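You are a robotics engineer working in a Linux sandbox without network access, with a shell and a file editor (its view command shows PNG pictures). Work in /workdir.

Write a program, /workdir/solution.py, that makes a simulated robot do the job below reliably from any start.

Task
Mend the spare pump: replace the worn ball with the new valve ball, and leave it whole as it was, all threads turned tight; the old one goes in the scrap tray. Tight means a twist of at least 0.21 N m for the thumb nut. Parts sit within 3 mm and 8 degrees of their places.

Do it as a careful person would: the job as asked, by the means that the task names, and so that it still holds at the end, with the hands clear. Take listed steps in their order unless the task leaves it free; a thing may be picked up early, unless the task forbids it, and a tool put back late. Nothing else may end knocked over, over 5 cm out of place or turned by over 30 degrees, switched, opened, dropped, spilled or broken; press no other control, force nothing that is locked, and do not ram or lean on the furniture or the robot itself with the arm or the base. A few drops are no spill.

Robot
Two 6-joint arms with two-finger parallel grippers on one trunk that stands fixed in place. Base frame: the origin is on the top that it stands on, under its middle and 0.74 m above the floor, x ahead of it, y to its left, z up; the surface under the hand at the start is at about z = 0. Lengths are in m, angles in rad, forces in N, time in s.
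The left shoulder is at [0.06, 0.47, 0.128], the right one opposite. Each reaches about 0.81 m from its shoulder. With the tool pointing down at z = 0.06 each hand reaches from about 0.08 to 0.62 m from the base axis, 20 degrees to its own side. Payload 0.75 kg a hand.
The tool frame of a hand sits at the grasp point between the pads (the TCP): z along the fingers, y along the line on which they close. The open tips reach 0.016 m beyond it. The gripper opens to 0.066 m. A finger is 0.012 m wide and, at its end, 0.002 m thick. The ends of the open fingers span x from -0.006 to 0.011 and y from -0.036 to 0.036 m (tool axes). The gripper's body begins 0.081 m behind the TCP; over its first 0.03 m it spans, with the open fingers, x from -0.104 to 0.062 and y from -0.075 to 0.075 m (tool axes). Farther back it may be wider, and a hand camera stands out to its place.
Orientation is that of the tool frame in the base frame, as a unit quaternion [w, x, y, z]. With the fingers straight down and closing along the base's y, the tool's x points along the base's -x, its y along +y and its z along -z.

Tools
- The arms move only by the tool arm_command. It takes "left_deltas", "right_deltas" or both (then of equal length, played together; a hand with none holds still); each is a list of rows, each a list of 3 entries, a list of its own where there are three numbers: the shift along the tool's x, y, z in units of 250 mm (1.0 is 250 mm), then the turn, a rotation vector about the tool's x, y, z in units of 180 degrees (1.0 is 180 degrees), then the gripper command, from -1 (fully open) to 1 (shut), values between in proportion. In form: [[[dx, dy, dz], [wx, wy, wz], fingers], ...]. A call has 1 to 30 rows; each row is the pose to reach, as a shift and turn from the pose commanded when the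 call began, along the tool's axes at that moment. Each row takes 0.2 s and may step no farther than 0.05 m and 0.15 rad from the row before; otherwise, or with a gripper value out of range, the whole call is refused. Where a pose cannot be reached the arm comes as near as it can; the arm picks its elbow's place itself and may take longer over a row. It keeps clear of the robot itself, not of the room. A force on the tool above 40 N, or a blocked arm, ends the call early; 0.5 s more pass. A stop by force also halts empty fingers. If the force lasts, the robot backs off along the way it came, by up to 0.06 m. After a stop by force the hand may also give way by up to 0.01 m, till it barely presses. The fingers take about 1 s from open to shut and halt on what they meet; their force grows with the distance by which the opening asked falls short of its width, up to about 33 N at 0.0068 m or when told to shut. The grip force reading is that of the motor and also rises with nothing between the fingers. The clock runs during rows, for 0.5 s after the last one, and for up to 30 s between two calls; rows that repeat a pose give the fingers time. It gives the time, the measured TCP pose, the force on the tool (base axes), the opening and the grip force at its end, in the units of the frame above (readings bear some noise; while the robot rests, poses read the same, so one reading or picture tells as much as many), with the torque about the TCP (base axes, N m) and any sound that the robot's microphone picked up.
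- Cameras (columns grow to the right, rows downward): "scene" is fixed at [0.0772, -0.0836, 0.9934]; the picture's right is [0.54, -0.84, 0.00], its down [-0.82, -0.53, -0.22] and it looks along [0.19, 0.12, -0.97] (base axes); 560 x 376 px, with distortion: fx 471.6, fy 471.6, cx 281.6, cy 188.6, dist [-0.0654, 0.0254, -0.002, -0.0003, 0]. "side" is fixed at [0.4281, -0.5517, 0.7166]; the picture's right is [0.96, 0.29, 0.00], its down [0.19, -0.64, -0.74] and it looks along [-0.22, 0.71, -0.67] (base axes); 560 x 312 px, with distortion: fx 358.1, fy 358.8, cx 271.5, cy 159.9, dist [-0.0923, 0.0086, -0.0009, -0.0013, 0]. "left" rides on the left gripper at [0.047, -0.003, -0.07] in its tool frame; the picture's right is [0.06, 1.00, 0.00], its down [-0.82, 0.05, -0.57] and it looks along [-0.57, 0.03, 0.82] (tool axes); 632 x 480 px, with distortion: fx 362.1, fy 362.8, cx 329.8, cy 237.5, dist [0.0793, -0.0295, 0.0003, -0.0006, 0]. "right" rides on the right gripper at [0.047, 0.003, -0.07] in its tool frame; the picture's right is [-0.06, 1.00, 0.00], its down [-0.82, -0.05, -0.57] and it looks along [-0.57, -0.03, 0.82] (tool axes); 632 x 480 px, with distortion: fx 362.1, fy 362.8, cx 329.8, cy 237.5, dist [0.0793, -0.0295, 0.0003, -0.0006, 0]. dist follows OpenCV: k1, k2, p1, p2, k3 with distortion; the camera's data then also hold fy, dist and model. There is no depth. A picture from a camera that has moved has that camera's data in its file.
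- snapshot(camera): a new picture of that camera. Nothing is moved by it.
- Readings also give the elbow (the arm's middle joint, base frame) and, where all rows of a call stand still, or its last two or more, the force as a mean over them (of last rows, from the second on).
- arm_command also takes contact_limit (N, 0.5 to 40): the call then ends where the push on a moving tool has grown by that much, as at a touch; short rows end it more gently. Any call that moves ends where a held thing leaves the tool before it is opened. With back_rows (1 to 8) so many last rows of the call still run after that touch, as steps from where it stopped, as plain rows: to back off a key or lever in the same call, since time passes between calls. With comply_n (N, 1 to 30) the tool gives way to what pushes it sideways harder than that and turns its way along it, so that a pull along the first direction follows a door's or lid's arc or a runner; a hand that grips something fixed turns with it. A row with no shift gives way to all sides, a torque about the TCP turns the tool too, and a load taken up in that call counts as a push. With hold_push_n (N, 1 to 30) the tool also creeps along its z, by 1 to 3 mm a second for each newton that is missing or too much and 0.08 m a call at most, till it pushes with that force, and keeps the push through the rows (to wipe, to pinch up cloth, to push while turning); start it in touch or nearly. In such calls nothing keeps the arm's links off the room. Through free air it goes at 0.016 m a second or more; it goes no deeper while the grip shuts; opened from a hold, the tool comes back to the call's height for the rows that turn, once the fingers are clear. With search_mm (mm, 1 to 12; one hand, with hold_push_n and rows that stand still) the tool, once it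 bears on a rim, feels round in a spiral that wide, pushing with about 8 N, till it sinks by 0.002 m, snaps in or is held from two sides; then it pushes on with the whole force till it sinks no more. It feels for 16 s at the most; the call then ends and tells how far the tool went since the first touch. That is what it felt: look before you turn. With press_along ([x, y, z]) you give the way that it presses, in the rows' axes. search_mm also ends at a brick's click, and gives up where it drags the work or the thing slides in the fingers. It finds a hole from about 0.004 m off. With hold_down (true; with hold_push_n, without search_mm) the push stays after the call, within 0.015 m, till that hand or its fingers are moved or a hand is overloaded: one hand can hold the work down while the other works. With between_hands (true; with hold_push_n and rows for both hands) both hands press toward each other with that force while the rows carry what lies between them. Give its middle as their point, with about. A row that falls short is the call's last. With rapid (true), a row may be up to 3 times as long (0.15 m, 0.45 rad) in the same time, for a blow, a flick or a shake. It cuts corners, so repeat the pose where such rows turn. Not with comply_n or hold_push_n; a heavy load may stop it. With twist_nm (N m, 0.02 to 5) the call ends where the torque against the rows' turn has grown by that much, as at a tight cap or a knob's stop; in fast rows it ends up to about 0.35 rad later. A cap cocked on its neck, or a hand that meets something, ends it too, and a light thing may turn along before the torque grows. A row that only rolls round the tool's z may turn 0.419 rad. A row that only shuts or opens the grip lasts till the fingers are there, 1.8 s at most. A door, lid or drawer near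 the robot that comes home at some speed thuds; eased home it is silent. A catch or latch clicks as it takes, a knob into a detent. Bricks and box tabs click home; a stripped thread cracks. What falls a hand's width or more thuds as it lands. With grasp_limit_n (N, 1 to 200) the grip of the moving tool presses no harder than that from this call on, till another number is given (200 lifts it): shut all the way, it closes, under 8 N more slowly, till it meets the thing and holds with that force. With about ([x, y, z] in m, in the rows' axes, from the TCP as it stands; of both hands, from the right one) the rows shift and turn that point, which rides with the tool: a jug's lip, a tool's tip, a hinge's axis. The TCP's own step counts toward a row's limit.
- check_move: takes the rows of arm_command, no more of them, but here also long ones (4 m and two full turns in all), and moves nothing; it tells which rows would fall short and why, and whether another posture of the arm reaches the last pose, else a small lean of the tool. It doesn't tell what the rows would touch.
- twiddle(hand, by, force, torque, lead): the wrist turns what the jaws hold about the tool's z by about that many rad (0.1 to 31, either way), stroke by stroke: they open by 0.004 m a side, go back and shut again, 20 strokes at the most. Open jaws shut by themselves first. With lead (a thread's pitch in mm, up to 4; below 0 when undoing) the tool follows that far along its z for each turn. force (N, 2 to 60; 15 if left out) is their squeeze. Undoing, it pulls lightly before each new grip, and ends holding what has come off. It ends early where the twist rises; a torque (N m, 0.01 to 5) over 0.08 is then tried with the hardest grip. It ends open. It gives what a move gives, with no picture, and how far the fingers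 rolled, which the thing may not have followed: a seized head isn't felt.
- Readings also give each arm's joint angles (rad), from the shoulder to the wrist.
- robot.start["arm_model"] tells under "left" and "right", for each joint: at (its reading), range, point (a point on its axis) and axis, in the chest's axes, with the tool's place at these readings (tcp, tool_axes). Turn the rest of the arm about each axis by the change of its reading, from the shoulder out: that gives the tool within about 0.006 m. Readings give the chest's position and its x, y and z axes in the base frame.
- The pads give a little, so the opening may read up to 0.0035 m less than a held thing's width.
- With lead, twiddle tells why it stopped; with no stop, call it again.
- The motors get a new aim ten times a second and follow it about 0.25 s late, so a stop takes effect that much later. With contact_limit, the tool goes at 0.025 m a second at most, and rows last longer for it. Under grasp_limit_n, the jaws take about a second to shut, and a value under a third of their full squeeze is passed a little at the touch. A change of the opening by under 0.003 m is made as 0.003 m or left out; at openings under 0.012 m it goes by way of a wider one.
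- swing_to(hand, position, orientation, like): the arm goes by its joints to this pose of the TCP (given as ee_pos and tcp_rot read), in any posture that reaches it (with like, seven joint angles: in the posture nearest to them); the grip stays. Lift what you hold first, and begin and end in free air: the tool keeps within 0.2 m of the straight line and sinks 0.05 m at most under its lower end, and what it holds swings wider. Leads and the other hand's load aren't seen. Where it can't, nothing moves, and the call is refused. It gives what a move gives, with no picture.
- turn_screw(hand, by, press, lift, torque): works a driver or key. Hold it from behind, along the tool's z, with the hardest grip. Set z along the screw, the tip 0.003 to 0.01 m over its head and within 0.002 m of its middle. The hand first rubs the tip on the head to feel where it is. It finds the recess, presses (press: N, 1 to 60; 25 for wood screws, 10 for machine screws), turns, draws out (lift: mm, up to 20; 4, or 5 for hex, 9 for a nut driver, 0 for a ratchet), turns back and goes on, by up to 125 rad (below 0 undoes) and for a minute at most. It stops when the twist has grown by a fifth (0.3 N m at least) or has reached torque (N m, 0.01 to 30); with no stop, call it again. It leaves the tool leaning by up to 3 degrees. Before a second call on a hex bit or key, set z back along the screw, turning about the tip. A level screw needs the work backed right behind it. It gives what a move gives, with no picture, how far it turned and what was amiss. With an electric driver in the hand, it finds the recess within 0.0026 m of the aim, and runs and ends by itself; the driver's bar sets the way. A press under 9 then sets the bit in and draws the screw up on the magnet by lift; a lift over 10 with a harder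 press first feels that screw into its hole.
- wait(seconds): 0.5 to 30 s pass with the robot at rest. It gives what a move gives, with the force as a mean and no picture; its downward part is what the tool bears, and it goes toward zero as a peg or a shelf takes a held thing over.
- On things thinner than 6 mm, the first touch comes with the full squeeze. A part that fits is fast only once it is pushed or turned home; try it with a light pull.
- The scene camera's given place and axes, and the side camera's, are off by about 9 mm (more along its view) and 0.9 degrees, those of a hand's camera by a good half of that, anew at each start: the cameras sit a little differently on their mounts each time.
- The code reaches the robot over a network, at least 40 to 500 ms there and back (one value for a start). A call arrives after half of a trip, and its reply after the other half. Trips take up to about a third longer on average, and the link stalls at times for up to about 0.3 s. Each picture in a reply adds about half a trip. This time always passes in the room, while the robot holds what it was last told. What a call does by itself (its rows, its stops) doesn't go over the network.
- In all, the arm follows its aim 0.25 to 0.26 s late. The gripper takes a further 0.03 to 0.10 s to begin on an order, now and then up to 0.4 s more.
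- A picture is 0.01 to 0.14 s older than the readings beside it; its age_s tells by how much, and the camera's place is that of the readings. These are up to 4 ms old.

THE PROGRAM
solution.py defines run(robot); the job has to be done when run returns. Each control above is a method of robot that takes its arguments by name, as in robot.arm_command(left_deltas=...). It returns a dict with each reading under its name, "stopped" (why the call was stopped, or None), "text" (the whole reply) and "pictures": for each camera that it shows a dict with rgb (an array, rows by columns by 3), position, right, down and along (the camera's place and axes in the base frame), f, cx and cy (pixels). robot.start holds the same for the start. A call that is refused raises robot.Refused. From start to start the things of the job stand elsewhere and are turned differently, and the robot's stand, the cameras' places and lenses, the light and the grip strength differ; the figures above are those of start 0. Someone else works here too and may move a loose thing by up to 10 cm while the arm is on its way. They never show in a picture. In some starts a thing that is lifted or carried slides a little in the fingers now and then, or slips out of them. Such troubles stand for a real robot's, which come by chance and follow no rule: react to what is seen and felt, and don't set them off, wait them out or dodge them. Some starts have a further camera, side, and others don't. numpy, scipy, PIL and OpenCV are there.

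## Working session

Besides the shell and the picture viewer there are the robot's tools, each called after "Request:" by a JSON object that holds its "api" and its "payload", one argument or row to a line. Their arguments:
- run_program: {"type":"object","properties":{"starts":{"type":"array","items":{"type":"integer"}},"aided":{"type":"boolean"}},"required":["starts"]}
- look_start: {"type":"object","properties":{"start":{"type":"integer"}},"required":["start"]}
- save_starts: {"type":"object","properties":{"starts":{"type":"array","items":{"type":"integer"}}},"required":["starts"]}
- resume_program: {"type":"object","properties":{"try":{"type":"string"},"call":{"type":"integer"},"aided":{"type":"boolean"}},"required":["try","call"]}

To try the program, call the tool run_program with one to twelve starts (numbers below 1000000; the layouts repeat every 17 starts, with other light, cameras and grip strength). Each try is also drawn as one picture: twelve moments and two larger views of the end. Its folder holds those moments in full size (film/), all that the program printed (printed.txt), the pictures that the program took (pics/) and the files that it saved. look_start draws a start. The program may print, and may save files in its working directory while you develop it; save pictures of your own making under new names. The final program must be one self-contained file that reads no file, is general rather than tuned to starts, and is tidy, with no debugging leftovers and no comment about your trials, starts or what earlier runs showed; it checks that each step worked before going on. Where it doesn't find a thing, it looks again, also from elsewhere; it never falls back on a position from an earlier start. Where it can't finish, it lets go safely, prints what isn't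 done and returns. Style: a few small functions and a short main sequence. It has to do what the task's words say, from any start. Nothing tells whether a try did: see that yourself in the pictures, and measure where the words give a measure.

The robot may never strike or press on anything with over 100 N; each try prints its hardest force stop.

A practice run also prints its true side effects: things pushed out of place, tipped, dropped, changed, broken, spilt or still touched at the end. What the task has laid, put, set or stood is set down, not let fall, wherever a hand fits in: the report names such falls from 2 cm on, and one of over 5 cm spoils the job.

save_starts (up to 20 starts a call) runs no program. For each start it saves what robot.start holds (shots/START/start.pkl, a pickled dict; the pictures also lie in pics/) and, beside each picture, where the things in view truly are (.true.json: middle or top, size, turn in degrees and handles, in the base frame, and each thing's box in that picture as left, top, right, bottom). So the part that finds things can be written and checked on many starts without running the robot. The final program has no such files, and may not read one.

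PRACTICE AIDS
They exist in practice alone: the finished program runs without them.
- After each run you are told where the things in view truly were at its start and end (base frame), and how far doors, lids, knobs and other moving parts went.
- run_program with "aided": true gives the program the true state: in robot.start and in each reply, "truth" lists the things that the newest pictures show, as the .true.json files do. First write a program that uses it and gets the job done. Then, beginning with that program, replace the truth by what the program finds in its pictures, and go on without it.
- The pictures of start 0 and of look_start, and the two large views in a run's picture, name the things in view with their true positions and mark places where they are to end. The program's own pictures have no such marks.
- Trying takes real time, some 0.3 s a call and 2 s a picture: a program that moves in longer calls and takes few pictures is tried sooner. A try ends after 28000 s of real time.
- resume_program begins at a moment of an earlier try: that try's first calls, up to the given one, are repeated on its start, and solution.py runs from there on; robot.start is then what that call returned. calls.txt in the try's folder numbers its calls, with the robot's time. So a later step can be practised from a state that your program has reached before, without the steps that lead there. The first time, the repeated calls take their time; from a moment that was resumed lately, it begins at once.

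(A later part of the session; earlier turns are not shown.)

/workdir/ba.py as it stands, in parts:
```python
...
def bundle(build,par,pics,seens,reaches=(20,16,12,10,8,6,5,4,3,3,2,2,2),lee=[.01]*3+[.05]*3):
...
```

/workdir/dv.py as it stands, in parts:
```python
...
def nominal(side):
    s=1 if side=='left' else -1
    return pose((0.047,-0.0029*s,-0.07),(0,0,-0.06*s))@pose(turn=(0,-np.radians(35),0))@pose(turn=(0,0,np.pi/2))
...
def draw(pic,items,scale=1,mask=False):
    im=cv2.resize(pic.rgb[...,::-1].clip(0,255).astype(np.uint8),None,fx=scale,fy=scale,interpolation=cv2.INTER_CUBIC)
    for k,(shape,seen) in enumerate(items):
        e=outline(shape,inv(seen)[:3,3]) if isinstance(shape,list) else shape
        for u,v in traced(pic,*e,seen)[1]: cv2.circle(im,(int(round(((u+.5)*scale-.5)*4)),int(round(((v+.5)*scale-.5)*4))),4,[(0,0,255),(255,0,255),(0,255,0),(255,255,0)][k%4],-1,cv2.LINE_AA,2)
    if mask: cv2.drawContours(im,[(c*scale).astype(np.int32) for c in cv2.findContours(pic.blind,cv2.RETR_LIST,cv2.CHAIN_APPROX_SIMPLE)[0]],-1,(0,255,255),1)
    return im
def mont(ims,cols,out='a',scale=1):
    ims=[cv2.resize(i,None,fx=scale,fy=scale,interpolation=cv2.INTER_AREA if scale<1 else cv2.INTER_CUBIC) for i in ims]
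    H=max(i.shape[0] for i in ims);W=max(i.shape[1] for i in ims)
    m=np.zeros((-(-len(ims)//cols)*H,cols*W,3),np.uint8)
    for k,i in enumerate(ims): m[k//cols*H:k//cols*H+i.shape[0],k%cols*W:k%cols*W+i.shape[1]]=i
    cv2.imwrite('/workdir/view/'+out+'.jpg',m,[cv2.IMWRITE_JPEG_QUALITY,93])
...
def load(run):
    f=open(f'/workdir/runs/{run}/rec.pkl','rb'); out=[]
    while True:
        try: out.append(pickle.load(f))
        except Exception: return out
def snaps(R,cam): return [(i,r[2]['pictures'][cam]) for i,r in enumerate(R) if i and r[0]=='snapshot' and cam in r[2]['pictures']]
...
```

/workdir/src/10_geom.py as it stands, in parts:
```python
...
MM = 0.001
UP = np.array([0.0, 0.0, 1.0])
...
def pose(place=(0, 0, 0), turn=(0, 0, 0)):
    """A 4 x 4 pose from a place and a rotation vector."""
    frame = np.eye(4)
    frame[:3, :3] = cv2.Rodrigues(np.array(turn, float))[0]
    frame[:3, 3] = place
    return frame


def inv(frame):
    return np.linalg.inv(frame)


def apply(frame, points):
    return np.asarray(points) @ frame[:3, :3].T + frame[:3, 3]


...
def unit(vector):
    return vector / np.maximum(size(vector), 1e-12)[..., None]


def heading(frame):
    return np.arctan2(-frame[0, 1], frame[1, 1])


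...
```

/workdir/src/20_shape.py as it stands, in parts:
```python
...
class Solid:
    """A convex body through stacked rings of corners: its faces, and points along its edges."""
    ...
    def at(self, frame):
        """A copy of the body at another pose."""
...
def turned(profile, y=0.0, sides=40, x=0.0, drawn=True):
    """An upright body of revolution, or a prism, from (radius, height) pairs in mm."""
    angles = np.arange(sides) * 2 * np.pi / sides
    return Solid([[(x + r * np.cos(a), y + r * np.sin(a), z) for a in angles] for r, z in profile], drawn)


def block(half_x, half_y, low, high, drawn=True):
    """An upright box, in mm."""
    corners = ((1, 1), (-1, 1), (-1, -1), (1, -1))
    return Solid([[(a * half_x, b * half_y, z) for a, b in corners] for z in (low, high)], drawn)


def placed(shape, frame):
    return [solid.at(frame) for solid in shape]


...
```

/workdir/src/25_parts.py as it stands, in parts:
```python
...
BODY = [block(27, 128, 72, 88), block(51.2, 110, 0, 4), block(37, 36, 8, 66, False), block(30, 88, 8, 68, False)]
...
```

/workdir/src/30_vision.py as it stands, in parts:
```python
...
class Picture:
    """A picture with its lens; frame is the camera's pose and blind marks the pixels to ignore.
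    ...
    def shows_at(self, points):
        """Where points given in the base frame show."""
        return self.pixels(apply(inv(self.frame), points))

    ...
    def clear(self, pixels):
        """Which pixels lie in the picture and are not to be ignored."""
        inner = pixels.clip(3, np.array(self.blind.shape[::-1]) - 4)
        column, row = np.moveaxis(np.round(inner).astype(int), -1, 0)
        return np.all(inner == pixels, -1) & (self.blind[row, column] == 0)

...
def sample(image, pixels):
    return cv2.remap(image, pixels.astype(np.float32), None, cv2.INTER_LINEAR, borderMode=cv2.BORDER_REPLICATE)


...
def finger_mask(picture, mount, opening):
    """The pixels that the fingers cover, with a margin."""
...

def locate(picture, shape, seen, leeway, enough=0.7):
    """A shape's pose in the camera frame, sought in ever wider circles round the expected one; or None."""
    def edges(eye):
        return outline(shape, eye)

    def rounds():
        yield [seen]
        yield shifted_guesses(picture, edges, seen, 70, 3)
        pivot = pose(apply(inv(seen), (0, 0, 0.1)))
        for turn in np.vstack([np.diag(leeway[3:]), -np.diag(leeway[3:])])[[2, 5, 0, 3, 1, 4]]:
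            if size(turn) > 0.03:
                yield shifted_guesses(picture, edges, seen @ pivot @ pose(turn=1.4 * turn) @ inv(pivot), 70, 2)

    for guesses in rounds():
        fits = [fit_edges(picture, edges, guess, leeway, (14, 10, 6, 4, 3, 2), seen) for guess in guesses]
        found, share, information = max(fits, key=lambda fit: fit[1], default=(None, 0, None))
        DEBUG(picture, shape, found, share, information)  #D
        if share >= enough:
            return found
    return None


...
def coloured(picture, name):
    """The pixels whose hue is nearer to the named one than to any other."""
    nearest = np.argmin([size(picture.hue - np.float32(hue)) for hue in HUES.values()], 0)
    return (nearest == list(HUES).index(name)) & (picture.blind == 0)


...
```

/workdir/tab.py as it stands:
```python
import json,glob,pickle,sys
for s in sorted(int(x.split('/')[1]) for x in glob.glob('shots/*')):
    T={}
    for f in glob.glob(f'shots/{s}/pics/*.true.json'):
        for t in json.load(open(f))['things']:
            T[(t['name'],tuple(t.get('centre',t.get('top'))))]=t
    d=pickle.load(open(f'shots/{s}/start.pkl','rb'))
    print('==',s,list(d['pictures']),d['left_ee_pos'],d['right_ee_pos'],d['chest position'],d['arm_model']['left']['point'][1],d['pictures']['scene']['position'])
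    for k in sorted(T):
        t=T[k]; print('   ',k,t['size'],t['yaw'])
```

View /workdir/view/a.jpg

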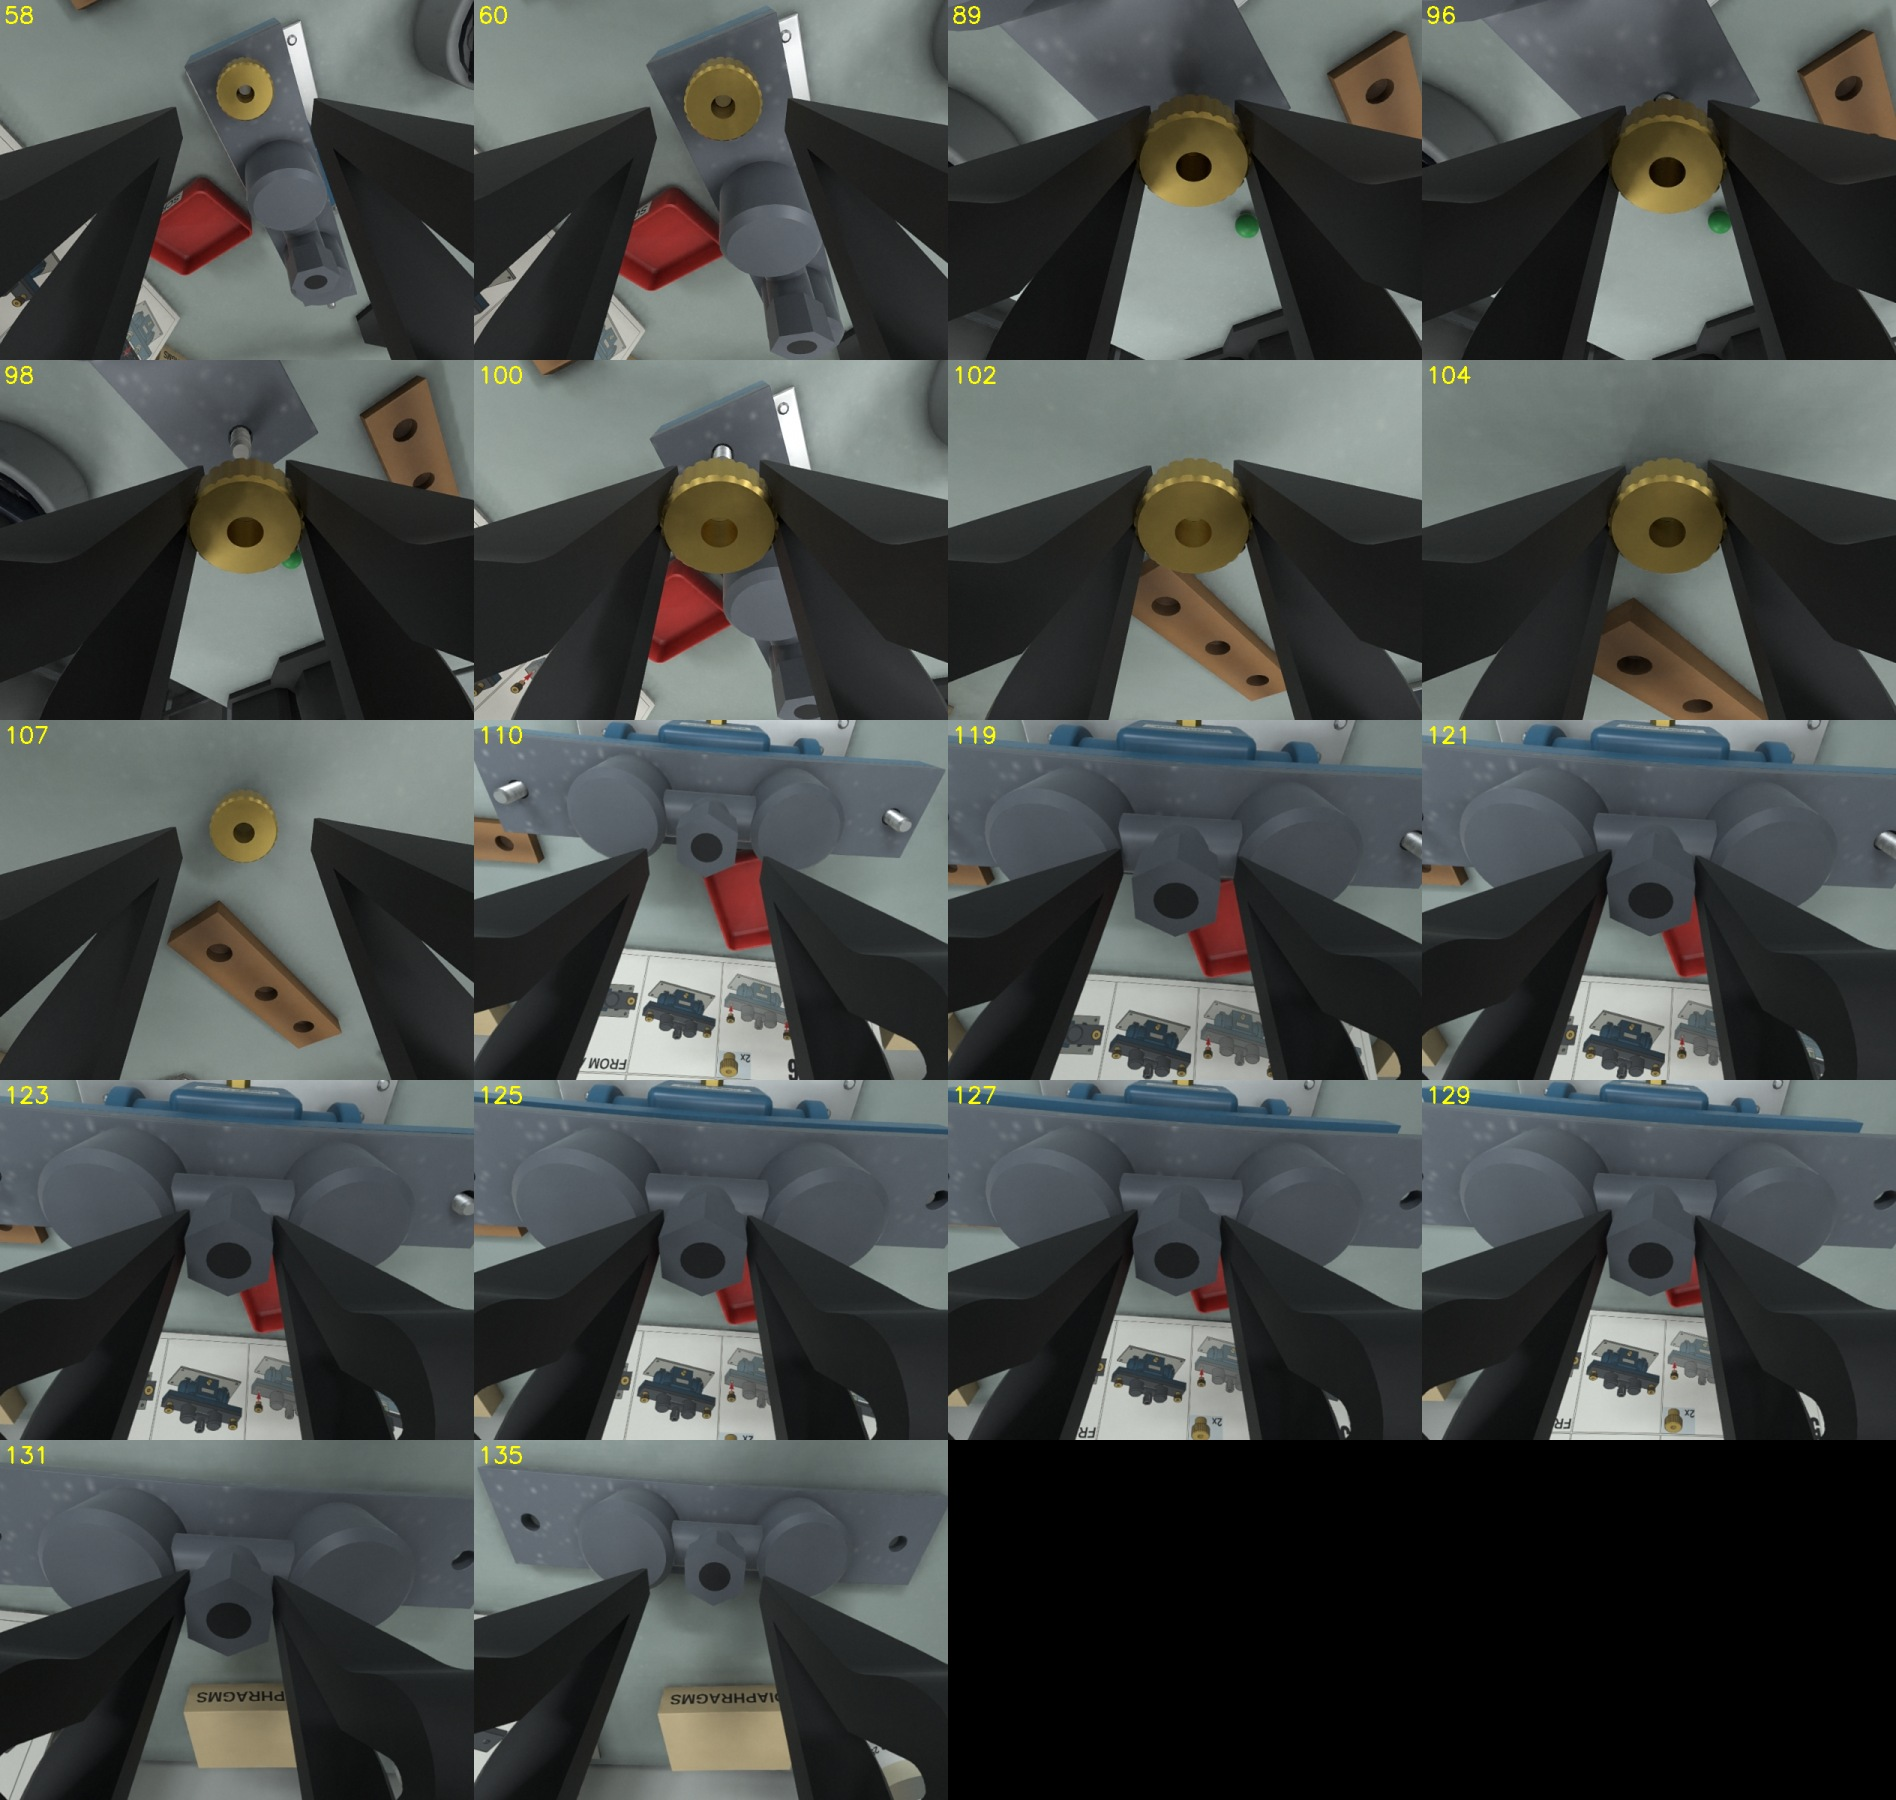

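```bash
cd /workdir; cat > t7.py <<'E'
from ba import *
def build(sr=4,sh=112,sc=111,st=3.2,kr=18,kh=96,cr=17,ch=123,ct=14.5,ctop=126,hr=8.5,dx=0,dy=0,ex=0,ey=0):
    s=list(BODY)
    for y,(a,b) in ((1,(dx,dy)),(-1,(ex,ey))):
        s+=[turned([(sr,88),(sr,sc),(st,sh)],110*y,sides=16),turned([(kr,88),(kr,kh)],45*y),turned([(cr,96.1),(cr,ch),(ct,ctop)],45*y+b,x=a),turned([(hr,ctop),(hr,ctop+.06)],45*y+b,x=a,sides=24)]
    return s
def get(run):
    R=load(run); c=[t for t in R[0]['truth'] if t['name']=='manifold'][0]['centre']; P=pose((c[0],c[1],0))
    pics=[];seens=[]
    for i,d in snaps(R,'left')[-6:]+snaps(R,'right')[-6:]:
        p=Picture(d); side=R[i][1]['camera']; w=R[i-1][2][side+'_gripper_width']
        p.blind=cv2.dilate(finger_mask(p,nominal(side),w),np.ones((31,31)))
        s=locate(p,build(),inv(p.frame)@P,[.02]*3+[.06]*3,.5)
        if s is not None: pics.append(p); seens.append(s)
    return pics,seens
def DEBUG(*a): pass
for run in ('008_start5','008_start8','008_start4'):
    pics,seens=get(run)
    par=dict(sr=4,sh=112,sc=111,st=3.2,kr=18,kh=96,cr=17,ch=123,ct=14.5,ctop=126,hr=8.5,dx=0,dy=0,ex=0,ey=0)
    par,seens=bundle(build,par,pics,seens,(8,6,5,4,3,3,2,2,2))
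mont([draw(p,[(build(**par),s)],1.5) for p,s in list(zip(pics,seens))[1:8:2]],2)
E
python3 t7.py; for s in 4 8 9; do echo == $s; grep -E "over|set |thumb|manifold" runs/008_start$s/log.txt | cut -c1-170 | grep -E "over|set " ; done; python3 -c "
import pickle
s=pickle.load(open('shots/0/start.pkl','rb')); print(s['arm_model']['left'])"
```

```text
sr=4.03(0.03) sh=112.92(0.12) sc=105.35(4.34) st=4.11(0.05) kr=17.48(0.03) kh=96.46(0.09) cr=16.97(0.02) ch=123.70(0.06) ct=14.39(0.03) ctop=126.25(0.05) hr=8.88(0.02) dx=-0.49(0.03) dy=0.39(0.05) ex=-0.17(0.04) ey=0.39(0.05)
[0.9  0.89 0.94 0.9  0.92 0.9  0.54 0.8  0.83 0.78 0.83 0.88]
sr=4.02(0.03) sh=112.80(0.13) sc=103.78(4.65) st=4.09(0.05) kr=17.41(0.03) kh=97.51(0.11) cr=16.93(0.02) ch=124.02(0.07) ct=14.36(0.03) ctop=126.61(0.05) hr=8.78(0.02) dx=-0.30(0.03) dy=0.76(0.05) ex=-0.92(0.03) ey=1.04(0.05)
[0.88 0.89 0.59 0.8  0.89 0.84 0.92 0.92 0.53 0.92 0.88 0.9 ]
sr=3.95(0.03) sh=112.86(0.12) sc=106.88(3.34) st=4.08(0.05) kr=17.50(0.03) kh=96.96(0.10) cr=16.85(0.02) ch=123.91(0.06) ct=14.34(0.03) ctop=126.48(0.05) hr=8.89(0.02) dx=-0.70(0.03) dy=0.45(0.04) ex=-0.66(0.04) ey=0.59(0.05)
[0.94 0.93 0.92 0.91 0.91 0.89 0.92 0.93 0.9  0.92 0.63 0.88]
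== 4
#48 93.9 over l at [201.2 297.1  47.9] lean [-0.8 -0.8 -6.8] lag [ 1.  -2.8  3.9]mm [-0.81 -0.67 -0.31]deg f [ 0.7 -0.8  0.7] tq [0.02 0.06 0.  ] w 0.0244
#50 95.0 set l at [201.  297.4  46. ] lean [-0.8 -0.8 -6.8] lag [ 0.8 -2.5  2. ]mm [-0.81 -0.67 -0.31]deg f [ 0.9 -0.3  1.6] tq [0.07 0.08 0.  ] w 0.0244
#104 187.2 over r at [ 200.4 -300.3   48.3] lean [ 0.9 -0.7  6.7] lag [ 0.3 -0.3  4.3]mm [ 0.99 -0.69 -0.1 ]deg f [ 0.3 -1.1  1. ] tq [-0.03  0.06 -0.05] w 0.0242
#106 189.8 set r at [ 201.5 -299.1   16.6] lean [ 1.  -0.7  7. ] lag [0. 0. 0.]mm [0. 0. 0.]deg f [ 0.8 -0.3  2.7] tq [-0.05  0.02  0.02] w 0.0242
#135 217.5 over l at [359.9 399.   99.3] lean [-0.6 -0.1 12.8] lag [-0.3 -1.1  3.3]mm [-0.71 -0.06 -0.47]deg f [ 0.9  0.1 -1.1] tq [0.01 0.04 0.  ] w 0.0293
#137 218.6 set l at [360.1 399.   97.1] lean [-0.6 -0.3 12.8] lag [-0.1 -1.1  1.1]mm [-0.72 -0.17 -0.47]deg f [ 0.2 -0.9 -0.9] tq [ 0.01  0.09 -0.05] w 0.0293
== 8
#49 95.3 over l at [201.4 297.7  48.9] lean [-0.8 -0.6 -6.5] lag [ 1.2 -2.3  4.9]mm [-0.88 -0.6   0.11]deg f [0.1 0.2 1.3] tq [0.01 0.06 0.  ] w 0.0247
#51 96.5 set l at [201.7 297.4  47.3] lean [-0.9 -0.7 -6.5] lag [ 1.5 -2.6  3.3]mm [-0.94 -0.7   0.11]deg f [0.2 0.3 1.7] tq [0.06 0.08 0.02] w 0.0247
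#100 184.8 over r at [ 202.  -297.7   49. ] lean [ 0.9 -0.6  6.8] lag [2.  2.3 5. ]mm [ 0.93 -0.59  0.05]deg f [-0.7  0.9  1.3] tq [-0.05  0.03  0.  ] w 0.0241
#102 187.5 set r at [ 202.2 -297.4   16.4] lean [ 0.9 -0.7  6.6] lag [0. 0. 0.]mm [0. 0. 0.]deg f [-0.7 -1.1  7.1] tq [-0.09 -0.06  0.03] w 0.0241
#127 212.5 over l at [359.2 401.9 100.3] lean [-0.9 -0.3 12.6] lag [-0.8  1.8  4.3]mm [-0.91 -0.38 -0.21]deg f [-0.1 -0.7 -1.7] tq [ 0.01  0.04 -0.05] w 0.0293
#129 213.7 set l at [359.  402.1  97.5] lean [-0.9 -0.5 12.7] lag [-1.   2.   1.5]mm [-0.91 -0.49 -0.1 ]deg f [ 0.2 -0.6  0.4] tq [ 0.12  0.11 -0.02] w 0.0293
== 9
#49 90.0 over l at [201.3 298.6  49.7] lean [-1.  -0.8 -7. ] lag [ 1.1 -1.1  5.7]mm [-0.74 -0.71 -0.07]deg f [-0.3 -0.5  1.2] tq [0.04 0.03 0.01] w 0.0246
#51 90.9 set l at [201.2 298.3  47.9] lean [-0.8 -0.7 -6.9] lag [ 1.  -1.4  3.9]mm [-0.59 -0.66 -0.08]deg f [-0.2  0.7  1.4] tq [ 0.07  0.02 -0.02] w 0.0246
#99 173.9 over r at [ 201.4 -298.1   50.5] lean [ 1.2 -0.7  6.6] lag [1.3 1.9 6.5]mm [ 1.19 -0.69 -0.06]deg f [0.9 0.5 1.8] tq [-0.08  0.04 -0.04] w 0.024
#101 176.2 set r at [ 202.6 -297.3   21. ] lean [ 1.2 -0.7  6.9] lag [0. 0. 0.]mm [0. 0. 0.]deg f [-1.4 -1.4  5.3] tq [0.08 0.07 0.02] w 0.024
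#130 200.8 over l at [360.6 400.6 100.6] lean [-0.6 -0.4 13. ] lag [0.5 0.6 4.6]mm [-0.6  -0.37 -0.01]deg f [ 0.1 -0.1 -0.6] tq [0.04 0.07 0.  ] w 0.0292
#132 201.7 set l at [360.4 400.5  98.2] lean [-0.6 -0.4 12.9] lag [0.3 0.5 2.2]mm [-0.6  -0.38 -0.12]deg f [ 0.2  0.4 -0.1] tq [ 0.03  0.09 -0.01] w 0.0292
{'at': [1.04423, 0.24958, 0.0, 0.97424, 0.00052, 1.92981, 1.04301], 'range': [[-3.05433, 3.05433], [-1.81514, 1.22173], [0.0, 0.0], [0.03491, 3.10669], [-3.05433, 3.05433], [-1.8326, 2.19911], [-3.05433, 3.05433]], 'point': [[0.06, 0.47, -0.048], [0.06, 0.47, 0.0], [0.06, 0.47, 0.0], [0.1262, 0.3561, 0.276], [0.2208, 0.1935, 0.3441], [0.268, 0.1122, 0.3781], [0.2673, 0.1132, 0.2733]], 'axis': [[0.0, 0.0, -1.0], [0.8645, 0.5026, 0.0], [0.0, 0.0, 0.0], [0.8645, 0.5026, 0.0], [-0.4726, 0.813, -0.3401], [0.8646, 0.5024, -0.0005], [0.0065, -0.0101, 0.9999]], 'slides': [False, False, False, False, False, False, False], 'tcp': [0.2668, 0.1142, 0.1784], 'tool_axes': [[-1.0, 0.0006, 0.0057], [0.0007, 0.9999, 0.0101], [-0.0057, 0.0101, -0.9999]]}
```

```bash
cd /workdir; cat t4.py; python3 tab.py | cut -c1-200 | head -20; cat dev/e4.py
```

```text
from dv import *
ims=[]
def e(F,t): return f"{((F[:2,3]-t['centre'][:2])*1000).round()} {(np.degrees(heading(F))-t['yaw'])%180-90:.0f}"
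for s in (1,4,5,7,8,9,10,11,12,13,14,15):
    R=load(f'007_start{s}'); i,d=snaps(R,'scene')[0]; pic=Picture(d); T={t['name']:t for t in R[0]['truth']}
    t=time.time(); room=bare_table(pic); L=find_leaflet(pic)
    print(s,'pump',e(find_pump(pic),T['manifold']),'leaf',e(L,T['leaflet']),*[(n,[(e(F,T[n]),round(a,1)) for F,a in patches(pic,h,z,lo,hi)]) for n,h,z,lo,hi in (('scrap tray','red',.02,30,200),('valve ball','green',.011,1,12),('ball rest','wood',.01,20,120))],round(time.time()-t,1))
    im=sample(pic.rgb,pic.shows_at(GRID))[...,::-1].astype(np.uint8); im[room>0,0]=255; ims.append(im[::-1,::-1])
mont(ims,4,scale=1.3)
== 0 ['scene', 'right', 'left', 'side'] [0.267, 0.1141, 0.3063] [0.28, -0.0765, 0.3057] [-0.0, 0.0002, 0.128] [0.06, 0.47, 0.0] [ 0.0772 -0.0836  0.9934]
    ('ball rest', (0.365, -0.24, 0.006)) [0.15, 0.04, 0.012] -90.0
    ('leaflet', (0.586, 0.027, 0.133)) [0.42, 0.193, 0.265] -83.0
    ('manifold', (0.285, 0.01, 0.122)) [0.256, 0.054, 0.068] -90.0
    ('pump scrap', (0.26, 0.187, 0.004)) [0.114, 0.084] -161.0
    ('scrap tray', (0.26, 0.187, 0.015)) [0.12, 0.09, 0.03] -161.0
    ('thumb nut', (0.285, -0.1, 0.11)) [0.028, 0.028, 0.024] -90.0
    ('thumb nut', (0.285, 0.12, 0.11)) [0.028, 0.028, 0.024] -90.0
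    ('valve ball', (0.373, 0.061, 0.011)) [0.022, 0.022, 0.022] 163.0
== 1 ['scene', 'right', 'left', 'side'] [0.2715, 0.1012, 0.3062] [0.3048, -0.1815, 0.3064] [-0.0002, -0.0001, 0.128] [0.06, 0.47, 0.0] [0.0669 0.1594 1.3518]
    ('ball rest', (0.365, -0.29, 0.006)) [0.15, 0.04, 0.012] -90.0
    ('leaflet', (0.595, -0.002, 0.133)) [0.42, 0.193, 0.265] -83.0
    ('manifold', (0.285, -0.04, 0.122)) [0.256, 0.054, 0.068] -90.0
    ('pump scrap', (0.372, 0.185, 0.004)) [0.114, 0.084] -109.0
    ('scrap tray', (0.372, 0.185, 0.015)) [0.12, 0.09, 0.03] -109.0
    ('thumb nut', (0.285, -0.15, 0.11)) [0.028, 0.028, 0.024] -90.0
    ('thumb nut', (0.285, 0.07, 0.11)) [0.028, 0.028, 0.024] -90.0
    ('valve ball', (0.384, -0.111, 0.011)) [0.022, 0.022, 0.022] 86.0
== 2 ['scene', 'right', 'left', 'side'] [0.2569, 0.1354, 0.3068] [0.2724, -0.1013, 0.3059] [0.0, -0.0001, 0.1281] [0.06, 0.47, 0.0] [ 0.0043 -0.0462  0.9756]
    ('ball rest', (0.365, -0.29, 0.006)) [0.15, 0.04, 0.012] -90.0

def run(robot):
    print(os.getcwd(), os.path.exists('/workdir/runs/006_start0/log.pkl'))
    arms=[Arm(robot,'left'),Arm(robot,'right')]
    c=[t for t in robot.start['truth'] if t['name']=='manifold'][0]['centre']; P=pose((c[0],c[1],0))
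    shape=BODY+placed(MANIFOLD,pose(UP*DECK))+placed(NUT,pose((0,.11,.098)))+placed(NUT,pose((0,-.11,.098)))
    for a in arms: a.move(a.home); say(a.calibrate())
    robot.snapshot(camera='scene')
    for a in arms:
        for y,z,yaw in ((0.11,0.215,0),(0.11,0.165,-a.sign*1.2)):
            a.move(downward(apply(P,(0,y*a.sign,z)),yaw))
            pic=a.look(); seen=inv(pic.frame)@P; e=lambda eye:outline(shape,eye)
            fits=[fit_edges(pic,e,g,[.02]*3+[.06]*3,(16,10,6,3,2),seen) for g in shifted_guesses(pic,e,seen,70,3)]
            s2,sh,_=max(fits,key=lambda f:f[1]); a.tool=P@inv(s2)@inv(a.mount)
            say(a.side,g6(a.error.ravel()),np.round([f[1] for f in fits],2),'lag',g6(gap(a.aim,a.read)))
        if a.sign==1: a.move(a.home)Traceback (most recent call last):
  File "/workdir/tab.py", line 10, in <module>
    t=T[k]; print('   ',k,t['size'],t['yaw'])
            ~~~~~^^^^^^^^^^^^^^^^^^^^^^^^^^^^
BrokenPipeError: [Errno 32] Broken pipe
```

```bash
cd /workdir; cat > src/25_parts.py <<'E'


# ---------------------------------------------------------------- the parts, each upright on its own origin

DECK, PLATE, COLLAR, STUD_Y, SEAT_Y, PITCH, BALL_RADIUS = np.array([88, 10, 8, 110, 45, 1.25, 11]) * MM

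BODY = [block(27, 128, 72, 88), block(51.2, 110, 0, 4), block(37, 36, 8, 66, False), block(30, 88, 8, 68, False)]
BODY += [turned([(4, 88), (4, 113)], y, sides=16) for y in (110, -110)]
BODY += [turned([(17.5, 88), (17.5, 96)], y) for y in (45, -45)]
MANIFOLD = [block(27, 128, 0, 10), turned([(15, 50), (15, 68)], sides=6), turned([(6.8, 68), (6.8, 68.06)]),
            block(12, 25, 18, 42, False), block(9, 9, 40, 50, False)]
MANIFOLD += [turned([(23.6, 10), (23.6, 43.3), (20, 47.3)], y) for y in (45, -45)]
NUT = [turned([(8.5, 0), (8.5, 13)]), turned([(13.85, 13), (13.85, 24)]), turned([(4.2, -0.06), (4.2, 24.06)], sides=20)]
CAGE = [turned([(17, 0.1), (17, 27.7), (14.4, 30.2)]), turned([(8.85, 30.2), (8.85, 30.26)], sides=24)]
BALL = [turned([(11 * np.sin(a), -11 * np.cos(a)) for a in np.linspace(0.1, np.pi - 0.1, 16)], sides=30)]
TRAY = [block(45, 60, 0, 4)]
TRAY += [block(2, 60, 0, 30).at(pose((x, 0, 0))) for x in (-0.043, 0.043)]
TRAY += [block(45, 2, 0, 30).at(pose((0, y, 0))) for y in (-0.058, 0.058)]
REST = [block(20, 75, 0, 12)]
LEAFLET = [Solid([[(96, 210, 0), (-96, 210, 0), (-96, -210, 0), (96, -210, 0)],
                  [(46, 210, 265), (42, 210, 265), (42, -210, 265), (46, -210, 265)]], False)]
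ROBOT = [turned([(55, 0), (55, 12), (40, 45)], sides=12), turned([(26, 0), (26, 800)], sides=12)]
ROBOT += [turned([(105, 0), (105, 30), (70, 180)], y, 12, 60) for y in (470, -470)]
E
cat > src/50_scene.py <<'E'


# ---------------------------------------------------------------- the table

CELL = 0.005
GRID = np.dstack(np.meshgrid(np.arange(-0.06, 0.66, CELL), np.arange(-0.6, 0.6, CELL), 0, indexing="ij"))


def bare_table(picture):
    """For each grid cell, how far the bare table reaches round it."""
    pixels = picture.shows_at(GRID)
    tone = sample(cv2.GaussianBlur(picture.tone, (0, 0), 1), pixels)
    slope = np.hypot(*map(contrast, np.gradient(tone, axis=(0, 1))))
    even = (slope < max(0.018, 3 * np.median(slope))) & picture.clear(pixels)
    _, labels, stats, _ = cv2.connectedComponentsWithStats(cv2.medianBlur(even.astype(np.uint8), 3), connectivity=4)
    table = labels == 1 + stats[1:, cv2.CC_STAT_AREA].argmax()
    return cv2.distanceTransform(np.pad(table, 1).astype(np.uint8), cv2.DIST_L2, 5)[1:-1, 1:-1] * CELL


def find_leaflet(picture):
    """The pose at which the leaflet's border is brighter inside than outside."""
    rise = unit(np.array([0.138, 0, 0.265]))
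    border = [((-0.096, y, 0), rise) for y in np.linspace(-0.19, 0.19, 14)]
    border += [((-0.096, 0.21 * side, 0) + rise * up, (0, -side, 0))
               for side in (1, -1) for up in np.linspace(0.02, 0.2, 6)]
    points, inward = np.moveaxis(np.array(border), 1, 0)
    places = GRID[70::2, 60:-60:2].reshape(-1, 1, 3)
    grey = picture.tone.mean(2)
    best = []
    for yaw in np.radians(np.arange(-45, 46, 2)):
        inner, outer = (sample(grey, picture.shows_at(places + apply(pose(turn=UP * yaw), points + inward * step)))
                        for step in (0.007, -0.011))
        score = (inner - outer).clip(-0.05, 0.08).mean(1)
        best.append((score.max(), pose(places[score.argmax(), 0], UP * yaw)))
    return max(best, key=lambda entry: entry[0])[1]


def find_slab(picture, marked, half_x, half_y, height):
    """The pose of a level rectangle that the marked pixels fill at a height, or None."""
    pixels = picture.shows_at(GRID + UP * height)
    evidence = np.float32((2 * sample(np.float32(marked), pixels) - 1) * picture.clear(pixels))
    offsets = GRID[:61, :61] - GRID[30, 30]
    best = [(0.3, None)]
    for yaw in np.radians(np.arange(-90, 90, 2)):
        out = (np.abs(apply(pose(turn=-UP * yaw), offsets)[..., :2]) - (half_x, half_y)).max(2)
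        inside, wider = ((0.5 - (out - margin) / CELL).clip(0, 1) for margin in (0, 0.015))
        score = (cv2.filter2D(evidence, -1, inside, borderType=cv2.BORDER_CONSTANT)
                 - cv2.filter2D(evidence.clip(0), -1, wider - inside, borderType=cv2.BORDER_CONSTANT)) / inside.sum()
        best.append((score.max(), pose(GRID.reshape(-1, 3)[score.argmax()], UP * yaw)))
    return max(best, key=lambda entry: entry[0])[1]


def find_dark_plate(picture, shape, height):
    """The pose of a shape that has the manifold's dark plate at a height, or None."""
    grey = picture.rgb.mean(2)
    frame = find_slab(picture, (grey < 0.8 * np.median(grey)) & (picture.hue[..., 1] < -0.05), 0.03, 0.128, height)
    if frame is None:
        return None
    seen = locate(picture, shape, inv(picture.frame) @ frame, (0.01, 0.01, 0.02, 0.005, 0.005, 0.1), 0.5, (6, 4, 3, 2))
    return None if seen is None else picture.frame @ seen
E
python3 - <<'E'
import re
s=open('src/30_vision.py').read()
s=s.replace("def locate(picture, shape, seen, leeway, enough=0.7):","def locate(picture, shape, seen, leeway, enough=0.7, reaches=(14, 10, 6, 4, 3, 2)):").replace("leeway, (14, 10, 6, 4, 3, 2), seen)","leeway, reaches, seen)")
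open('src/30_vision.py','w').write(s)
E
cat > t4.py <<'E'
from dv import *
import dv
ims=[]
def e(F,t): return None if F is None else f"{((F[:3,3]-np.r_[t['centre'][:2],0])*1000).round()} {(np.degrees(heading(F))-t['yaw'])%180-90:.1f}"
WHOLE=BODY+placed(MANIFOLD,pose(UP*DECK))+placed(NUT,pose((0,.11,.098)))+placed(NUT,pose((0,-.11,.098)))
dv.DEBUG=lambda p,s,f,sh,i: print(round(sh,2),end=' ')
for s in (1,4,5,7,8,9,10,11,12,13,14,15):
    R=load(f'007_start{s}'); i,d=snaps(R,'scene')[0]; pic=Picture(d); T={t['name']:t for t in R[0]['truth']}
    t=time.time(); room=bare_table(pic); L=find_leaflet(pic)
    print(s,T['manifold']['centre'][:2],'pump',e(find_dark_plate(pic,WHOLE,.098),T['manifold']),'leaf',e(L,T['leaflet']),'tray',e(find_slab(pic,coloured(pic,'red'),.045,.06,.02),T['scrap tray']),'rest',e(find_slab(pic,coloured(pic,'wood'),.02,.075,.01),T['ball rest']),round(time.time()-t,1))
    im=sample(pic.rgb,pic.shows_at(GRID))[...,::-1].astype(np.uint8); im[room>0,0]=255; ims.append(im[::-1,::-1])
mont(ims,4,scale=1.6)
E
python3 t4.py
```

```text
1 [0.285, -0.04] pump None leaf [ 5. 22.  0.] -2.0 tray [ 3. 20.  0.] 1.0 rest [-0. 15.  0.] 2.0 1.4
4 [0.235, 0.01] pump None leaf [4. 7. 0.] -1.0 tray [-3.  7.  0.] 2.0 rest [-0.  5.  0.] 2.0 1.5
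5 [0.185, 0.06] pump None leaf [ 3. 11.  0.] -1.0 tray [2. 7. 0.] 1.0 rest [-0.  0.  0.] 2.0 1.5
7 [0.285, -0.04] pump None leaf [ -5. -22.   0.] -1.0 tray [ -7. -18.   0.] -2.0 rest [-15. -25.   0.] -2.0 1.5
0.53 8 [0.235, 0.01] pump [-17.  15.  13.] -5.9 leaf [-1. 20.  0.] -2.0 tray [-6. 23.  0.] -1.0 rest [-5. 20.  0.] 2.0 1.6
9 [0.185, 0.06] pump None leaf [ 5. 12.  0.] 0.0 tray [-0.  8.  0.] 1.0 rest [-5.  5.  0.] 2.0 1.5
10 [0.285, -0.04] pump None leaf [-0.  2.  0.] -2.0 tray [-2. -2.  0.] -1.0 rest [-5. 10.  0.] 2.0 1.4
0.49 0.81 11 [0.285, -0.04] pump [-1. -4.  7.] -1.4 leaf [  4. -11.   0.] -2.0 tray [ 8. -5.  0.] -2.0 rest [-5. -5.  0.] -2.0 1.9
12 [0.185, -0.04] pump None leaf [18. 17.  0.] -1.0 tray [11. 18.  0.] 1.0 rest [10. 20.  0.] 2.0 1.5
13 [0.235, 0.06] pump None leaf [7. 2. 0.] 0.0 tray [1. 6. 0.] 1.0 rest [-0.  5.  0.] 2.0 1.5
14 [0.185, -0.04] pump None leaf [-5.  7.  0.] -2.0 tray [-1.  8.  0.] -1.0 rest [-10.  10.   0.] -2.0 1.5
0.51 15 [0.135, 0.01] pump [10.  4. -6.] -3.7 leaf [18.  2.  0.] -3.0 tray [21.  2.  0.] 2.0 rest [10. 15.  0.] 2.0 1.5
```

View /workdir/view/a.jpg

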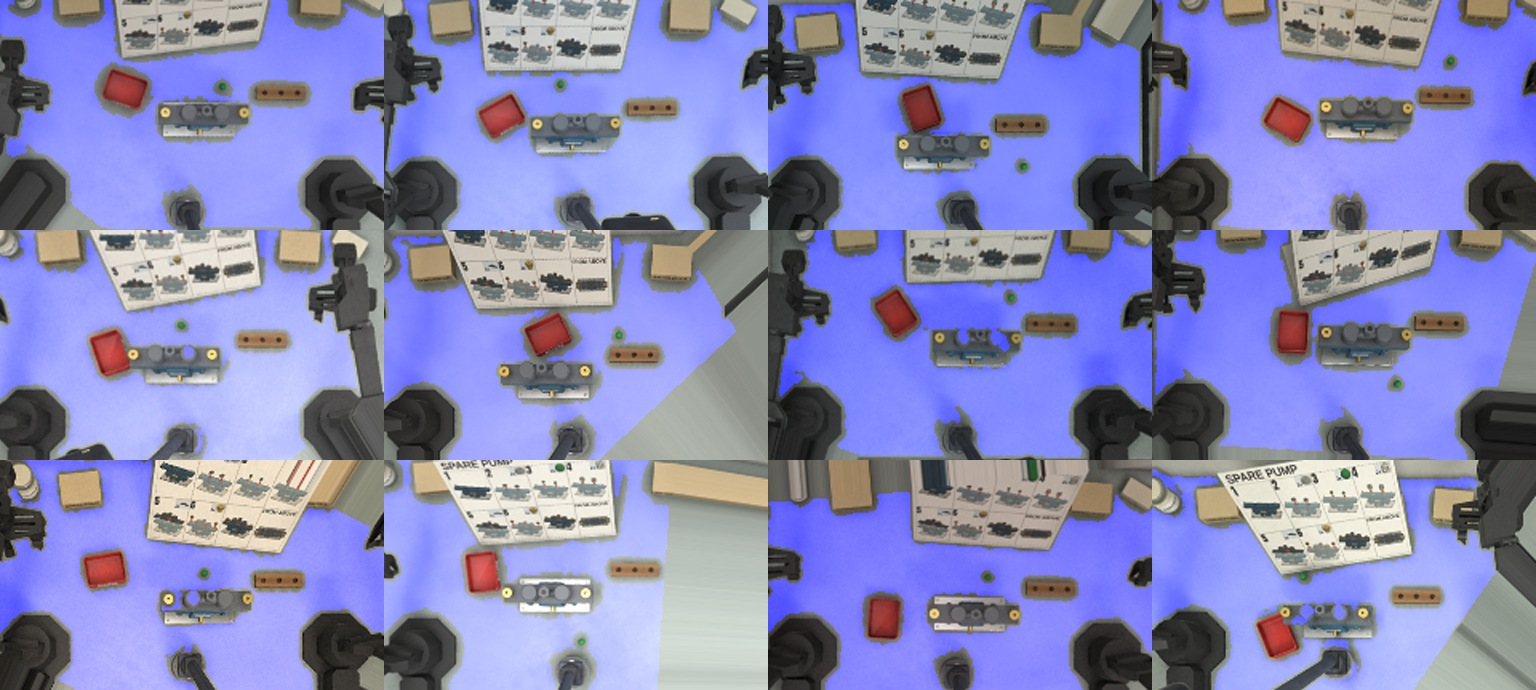

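```bash
cd /workdir; cat > t8.py <<'E'
from dv import *
ims=[]
for s in (1,4,5,7,8,9,10,11,12,13,14,15):
    R=load(f'007_start{s}'); i,d=snaps(R,'scene')[0]; pic=Picture(d); T={t['name']:t for t in R[0]['truth']}
    u,v=pic.shows_at(np.array(T['manifold']['centre'])).astype(int)
    ims.append(pic.rgb[max(v-75,0):v+75,max(u-75,0):u+75,::-1].astype(np.uint8))
mont(ims,6,'b',scale=2)
E
python3 t8.py
```

```text
(no output)
```

View /workdir/view/b.jpg

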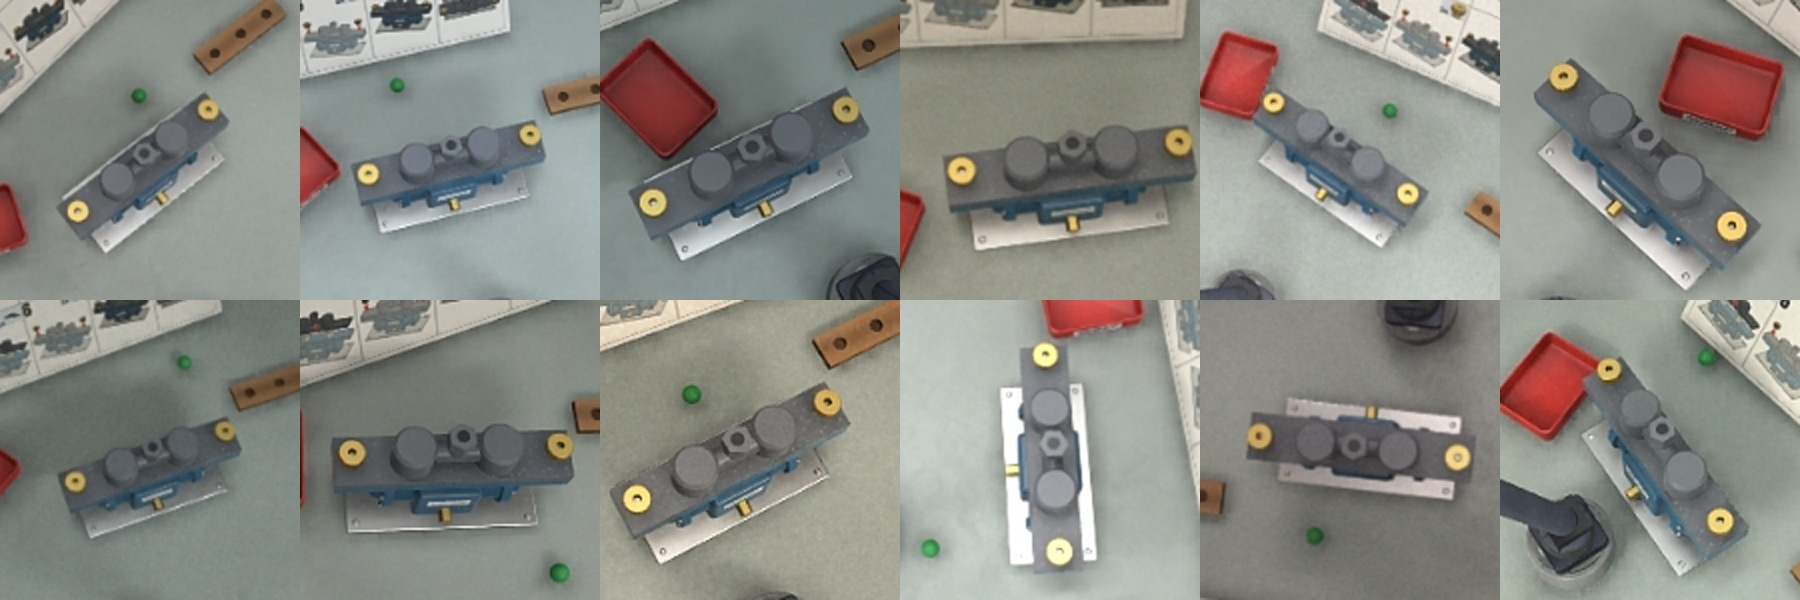

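```bash
cd /workdir; cat > t8.py <<'E'
from dv import *
ims=[]
for s in (1,4,5,7,8,9,10,11,12,13,14,15):
    R=load(f'007_start{s}'); i,d=snaps(R,'scene')[0]; pic=Picture(d); T={t['name']:t for t in R[0]['truth']}
    off=find_slab(pic,coloured(pic,'red'),.045,.06,.02)[:3,3]-np.r_[T['scrap tray']['centre'][:2],0]
    c=np.array(T['manifold']['centre'])+off
    px=pic.shows_at(np.array([[c+(0,.045,.013),c+(0,-.045,.013),c+(0.007,.11,0),c+(0.007,-.11,0)]]))
    room=bare_table(pic)>.02; h=sample(cv2.GaussianBlur(pic.hue,(0,0),1),pic.shows_at(GRID))[room]
    print(s,sample(cv2.GaussianBlur(pic.hue,(0,0),1),px).round(2).ravel(),np.percentile(h,[1,99],axis=0).T.round(3).ravel())
E
python3 t8.py
```

```text
1 [ 0.01 -0.08 -0.   -0.08  0.12  0.34  0.13  0.29] [-0.025 -0.007 -0.006  0.019]
4 [-0.01 -0.08 -0.01 -0.08  0.15  0.42  0.17  0.49] [-0.04  -0.015 -0.002  0.017]
5 [ 0.01 -0.07  0.01 -0.09  0.14  0.33  0.16  0.36] [-0.021  0.004 -0.007  0.018]
7 [ 0.02 -0.07  0.02 -0.09  0.18  0.51  0.18  0.45] [-0.018  0.009 -0.015  0.021]
8 [-0.02 -0.08 -0.02 -0.07  0.17  0.57  0.15  0.63] [-0.051 -0.029 -0.004  0.028]
9 [ 0.02 -0.08  0.01 -0.08  0.17  0.42  0.29  0.77] [-0.012  0.002 -0.006  0.022]
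10 [-0.03 -0.08 -0.03 -0.08  0.13  0.42  0.09  0.33] [-0.062 -0.04  -0.009  0.021]
11 [ 0.01 -0.09  0.01 -0.09  0.17  0.43  0.08  0.17] [-0.015  0.004 -0.009  0.016]
12 [ 0.02 -0.08  0.01 -0.08  0.17  0.63  0.18  0.5 ] [-0.018  0.007 -0.015  0.033]
13 [ 0.   -0.07  0.   -0.07  0.06  0.61  0.04  0.32] [-0.035 -0.017 -0.006  0.023]
14 [ 0.03 -0.08  0.02 -0.08  0.13  0.4   0.14  0.26] [-0.016  0.011 -0.014  0.02 ]
15 [-0.03 -0.08 -0.04 -0.08  0.09  0.31  0.07  0.24] [-0.062 -0.039 -0.007  0.032]
```

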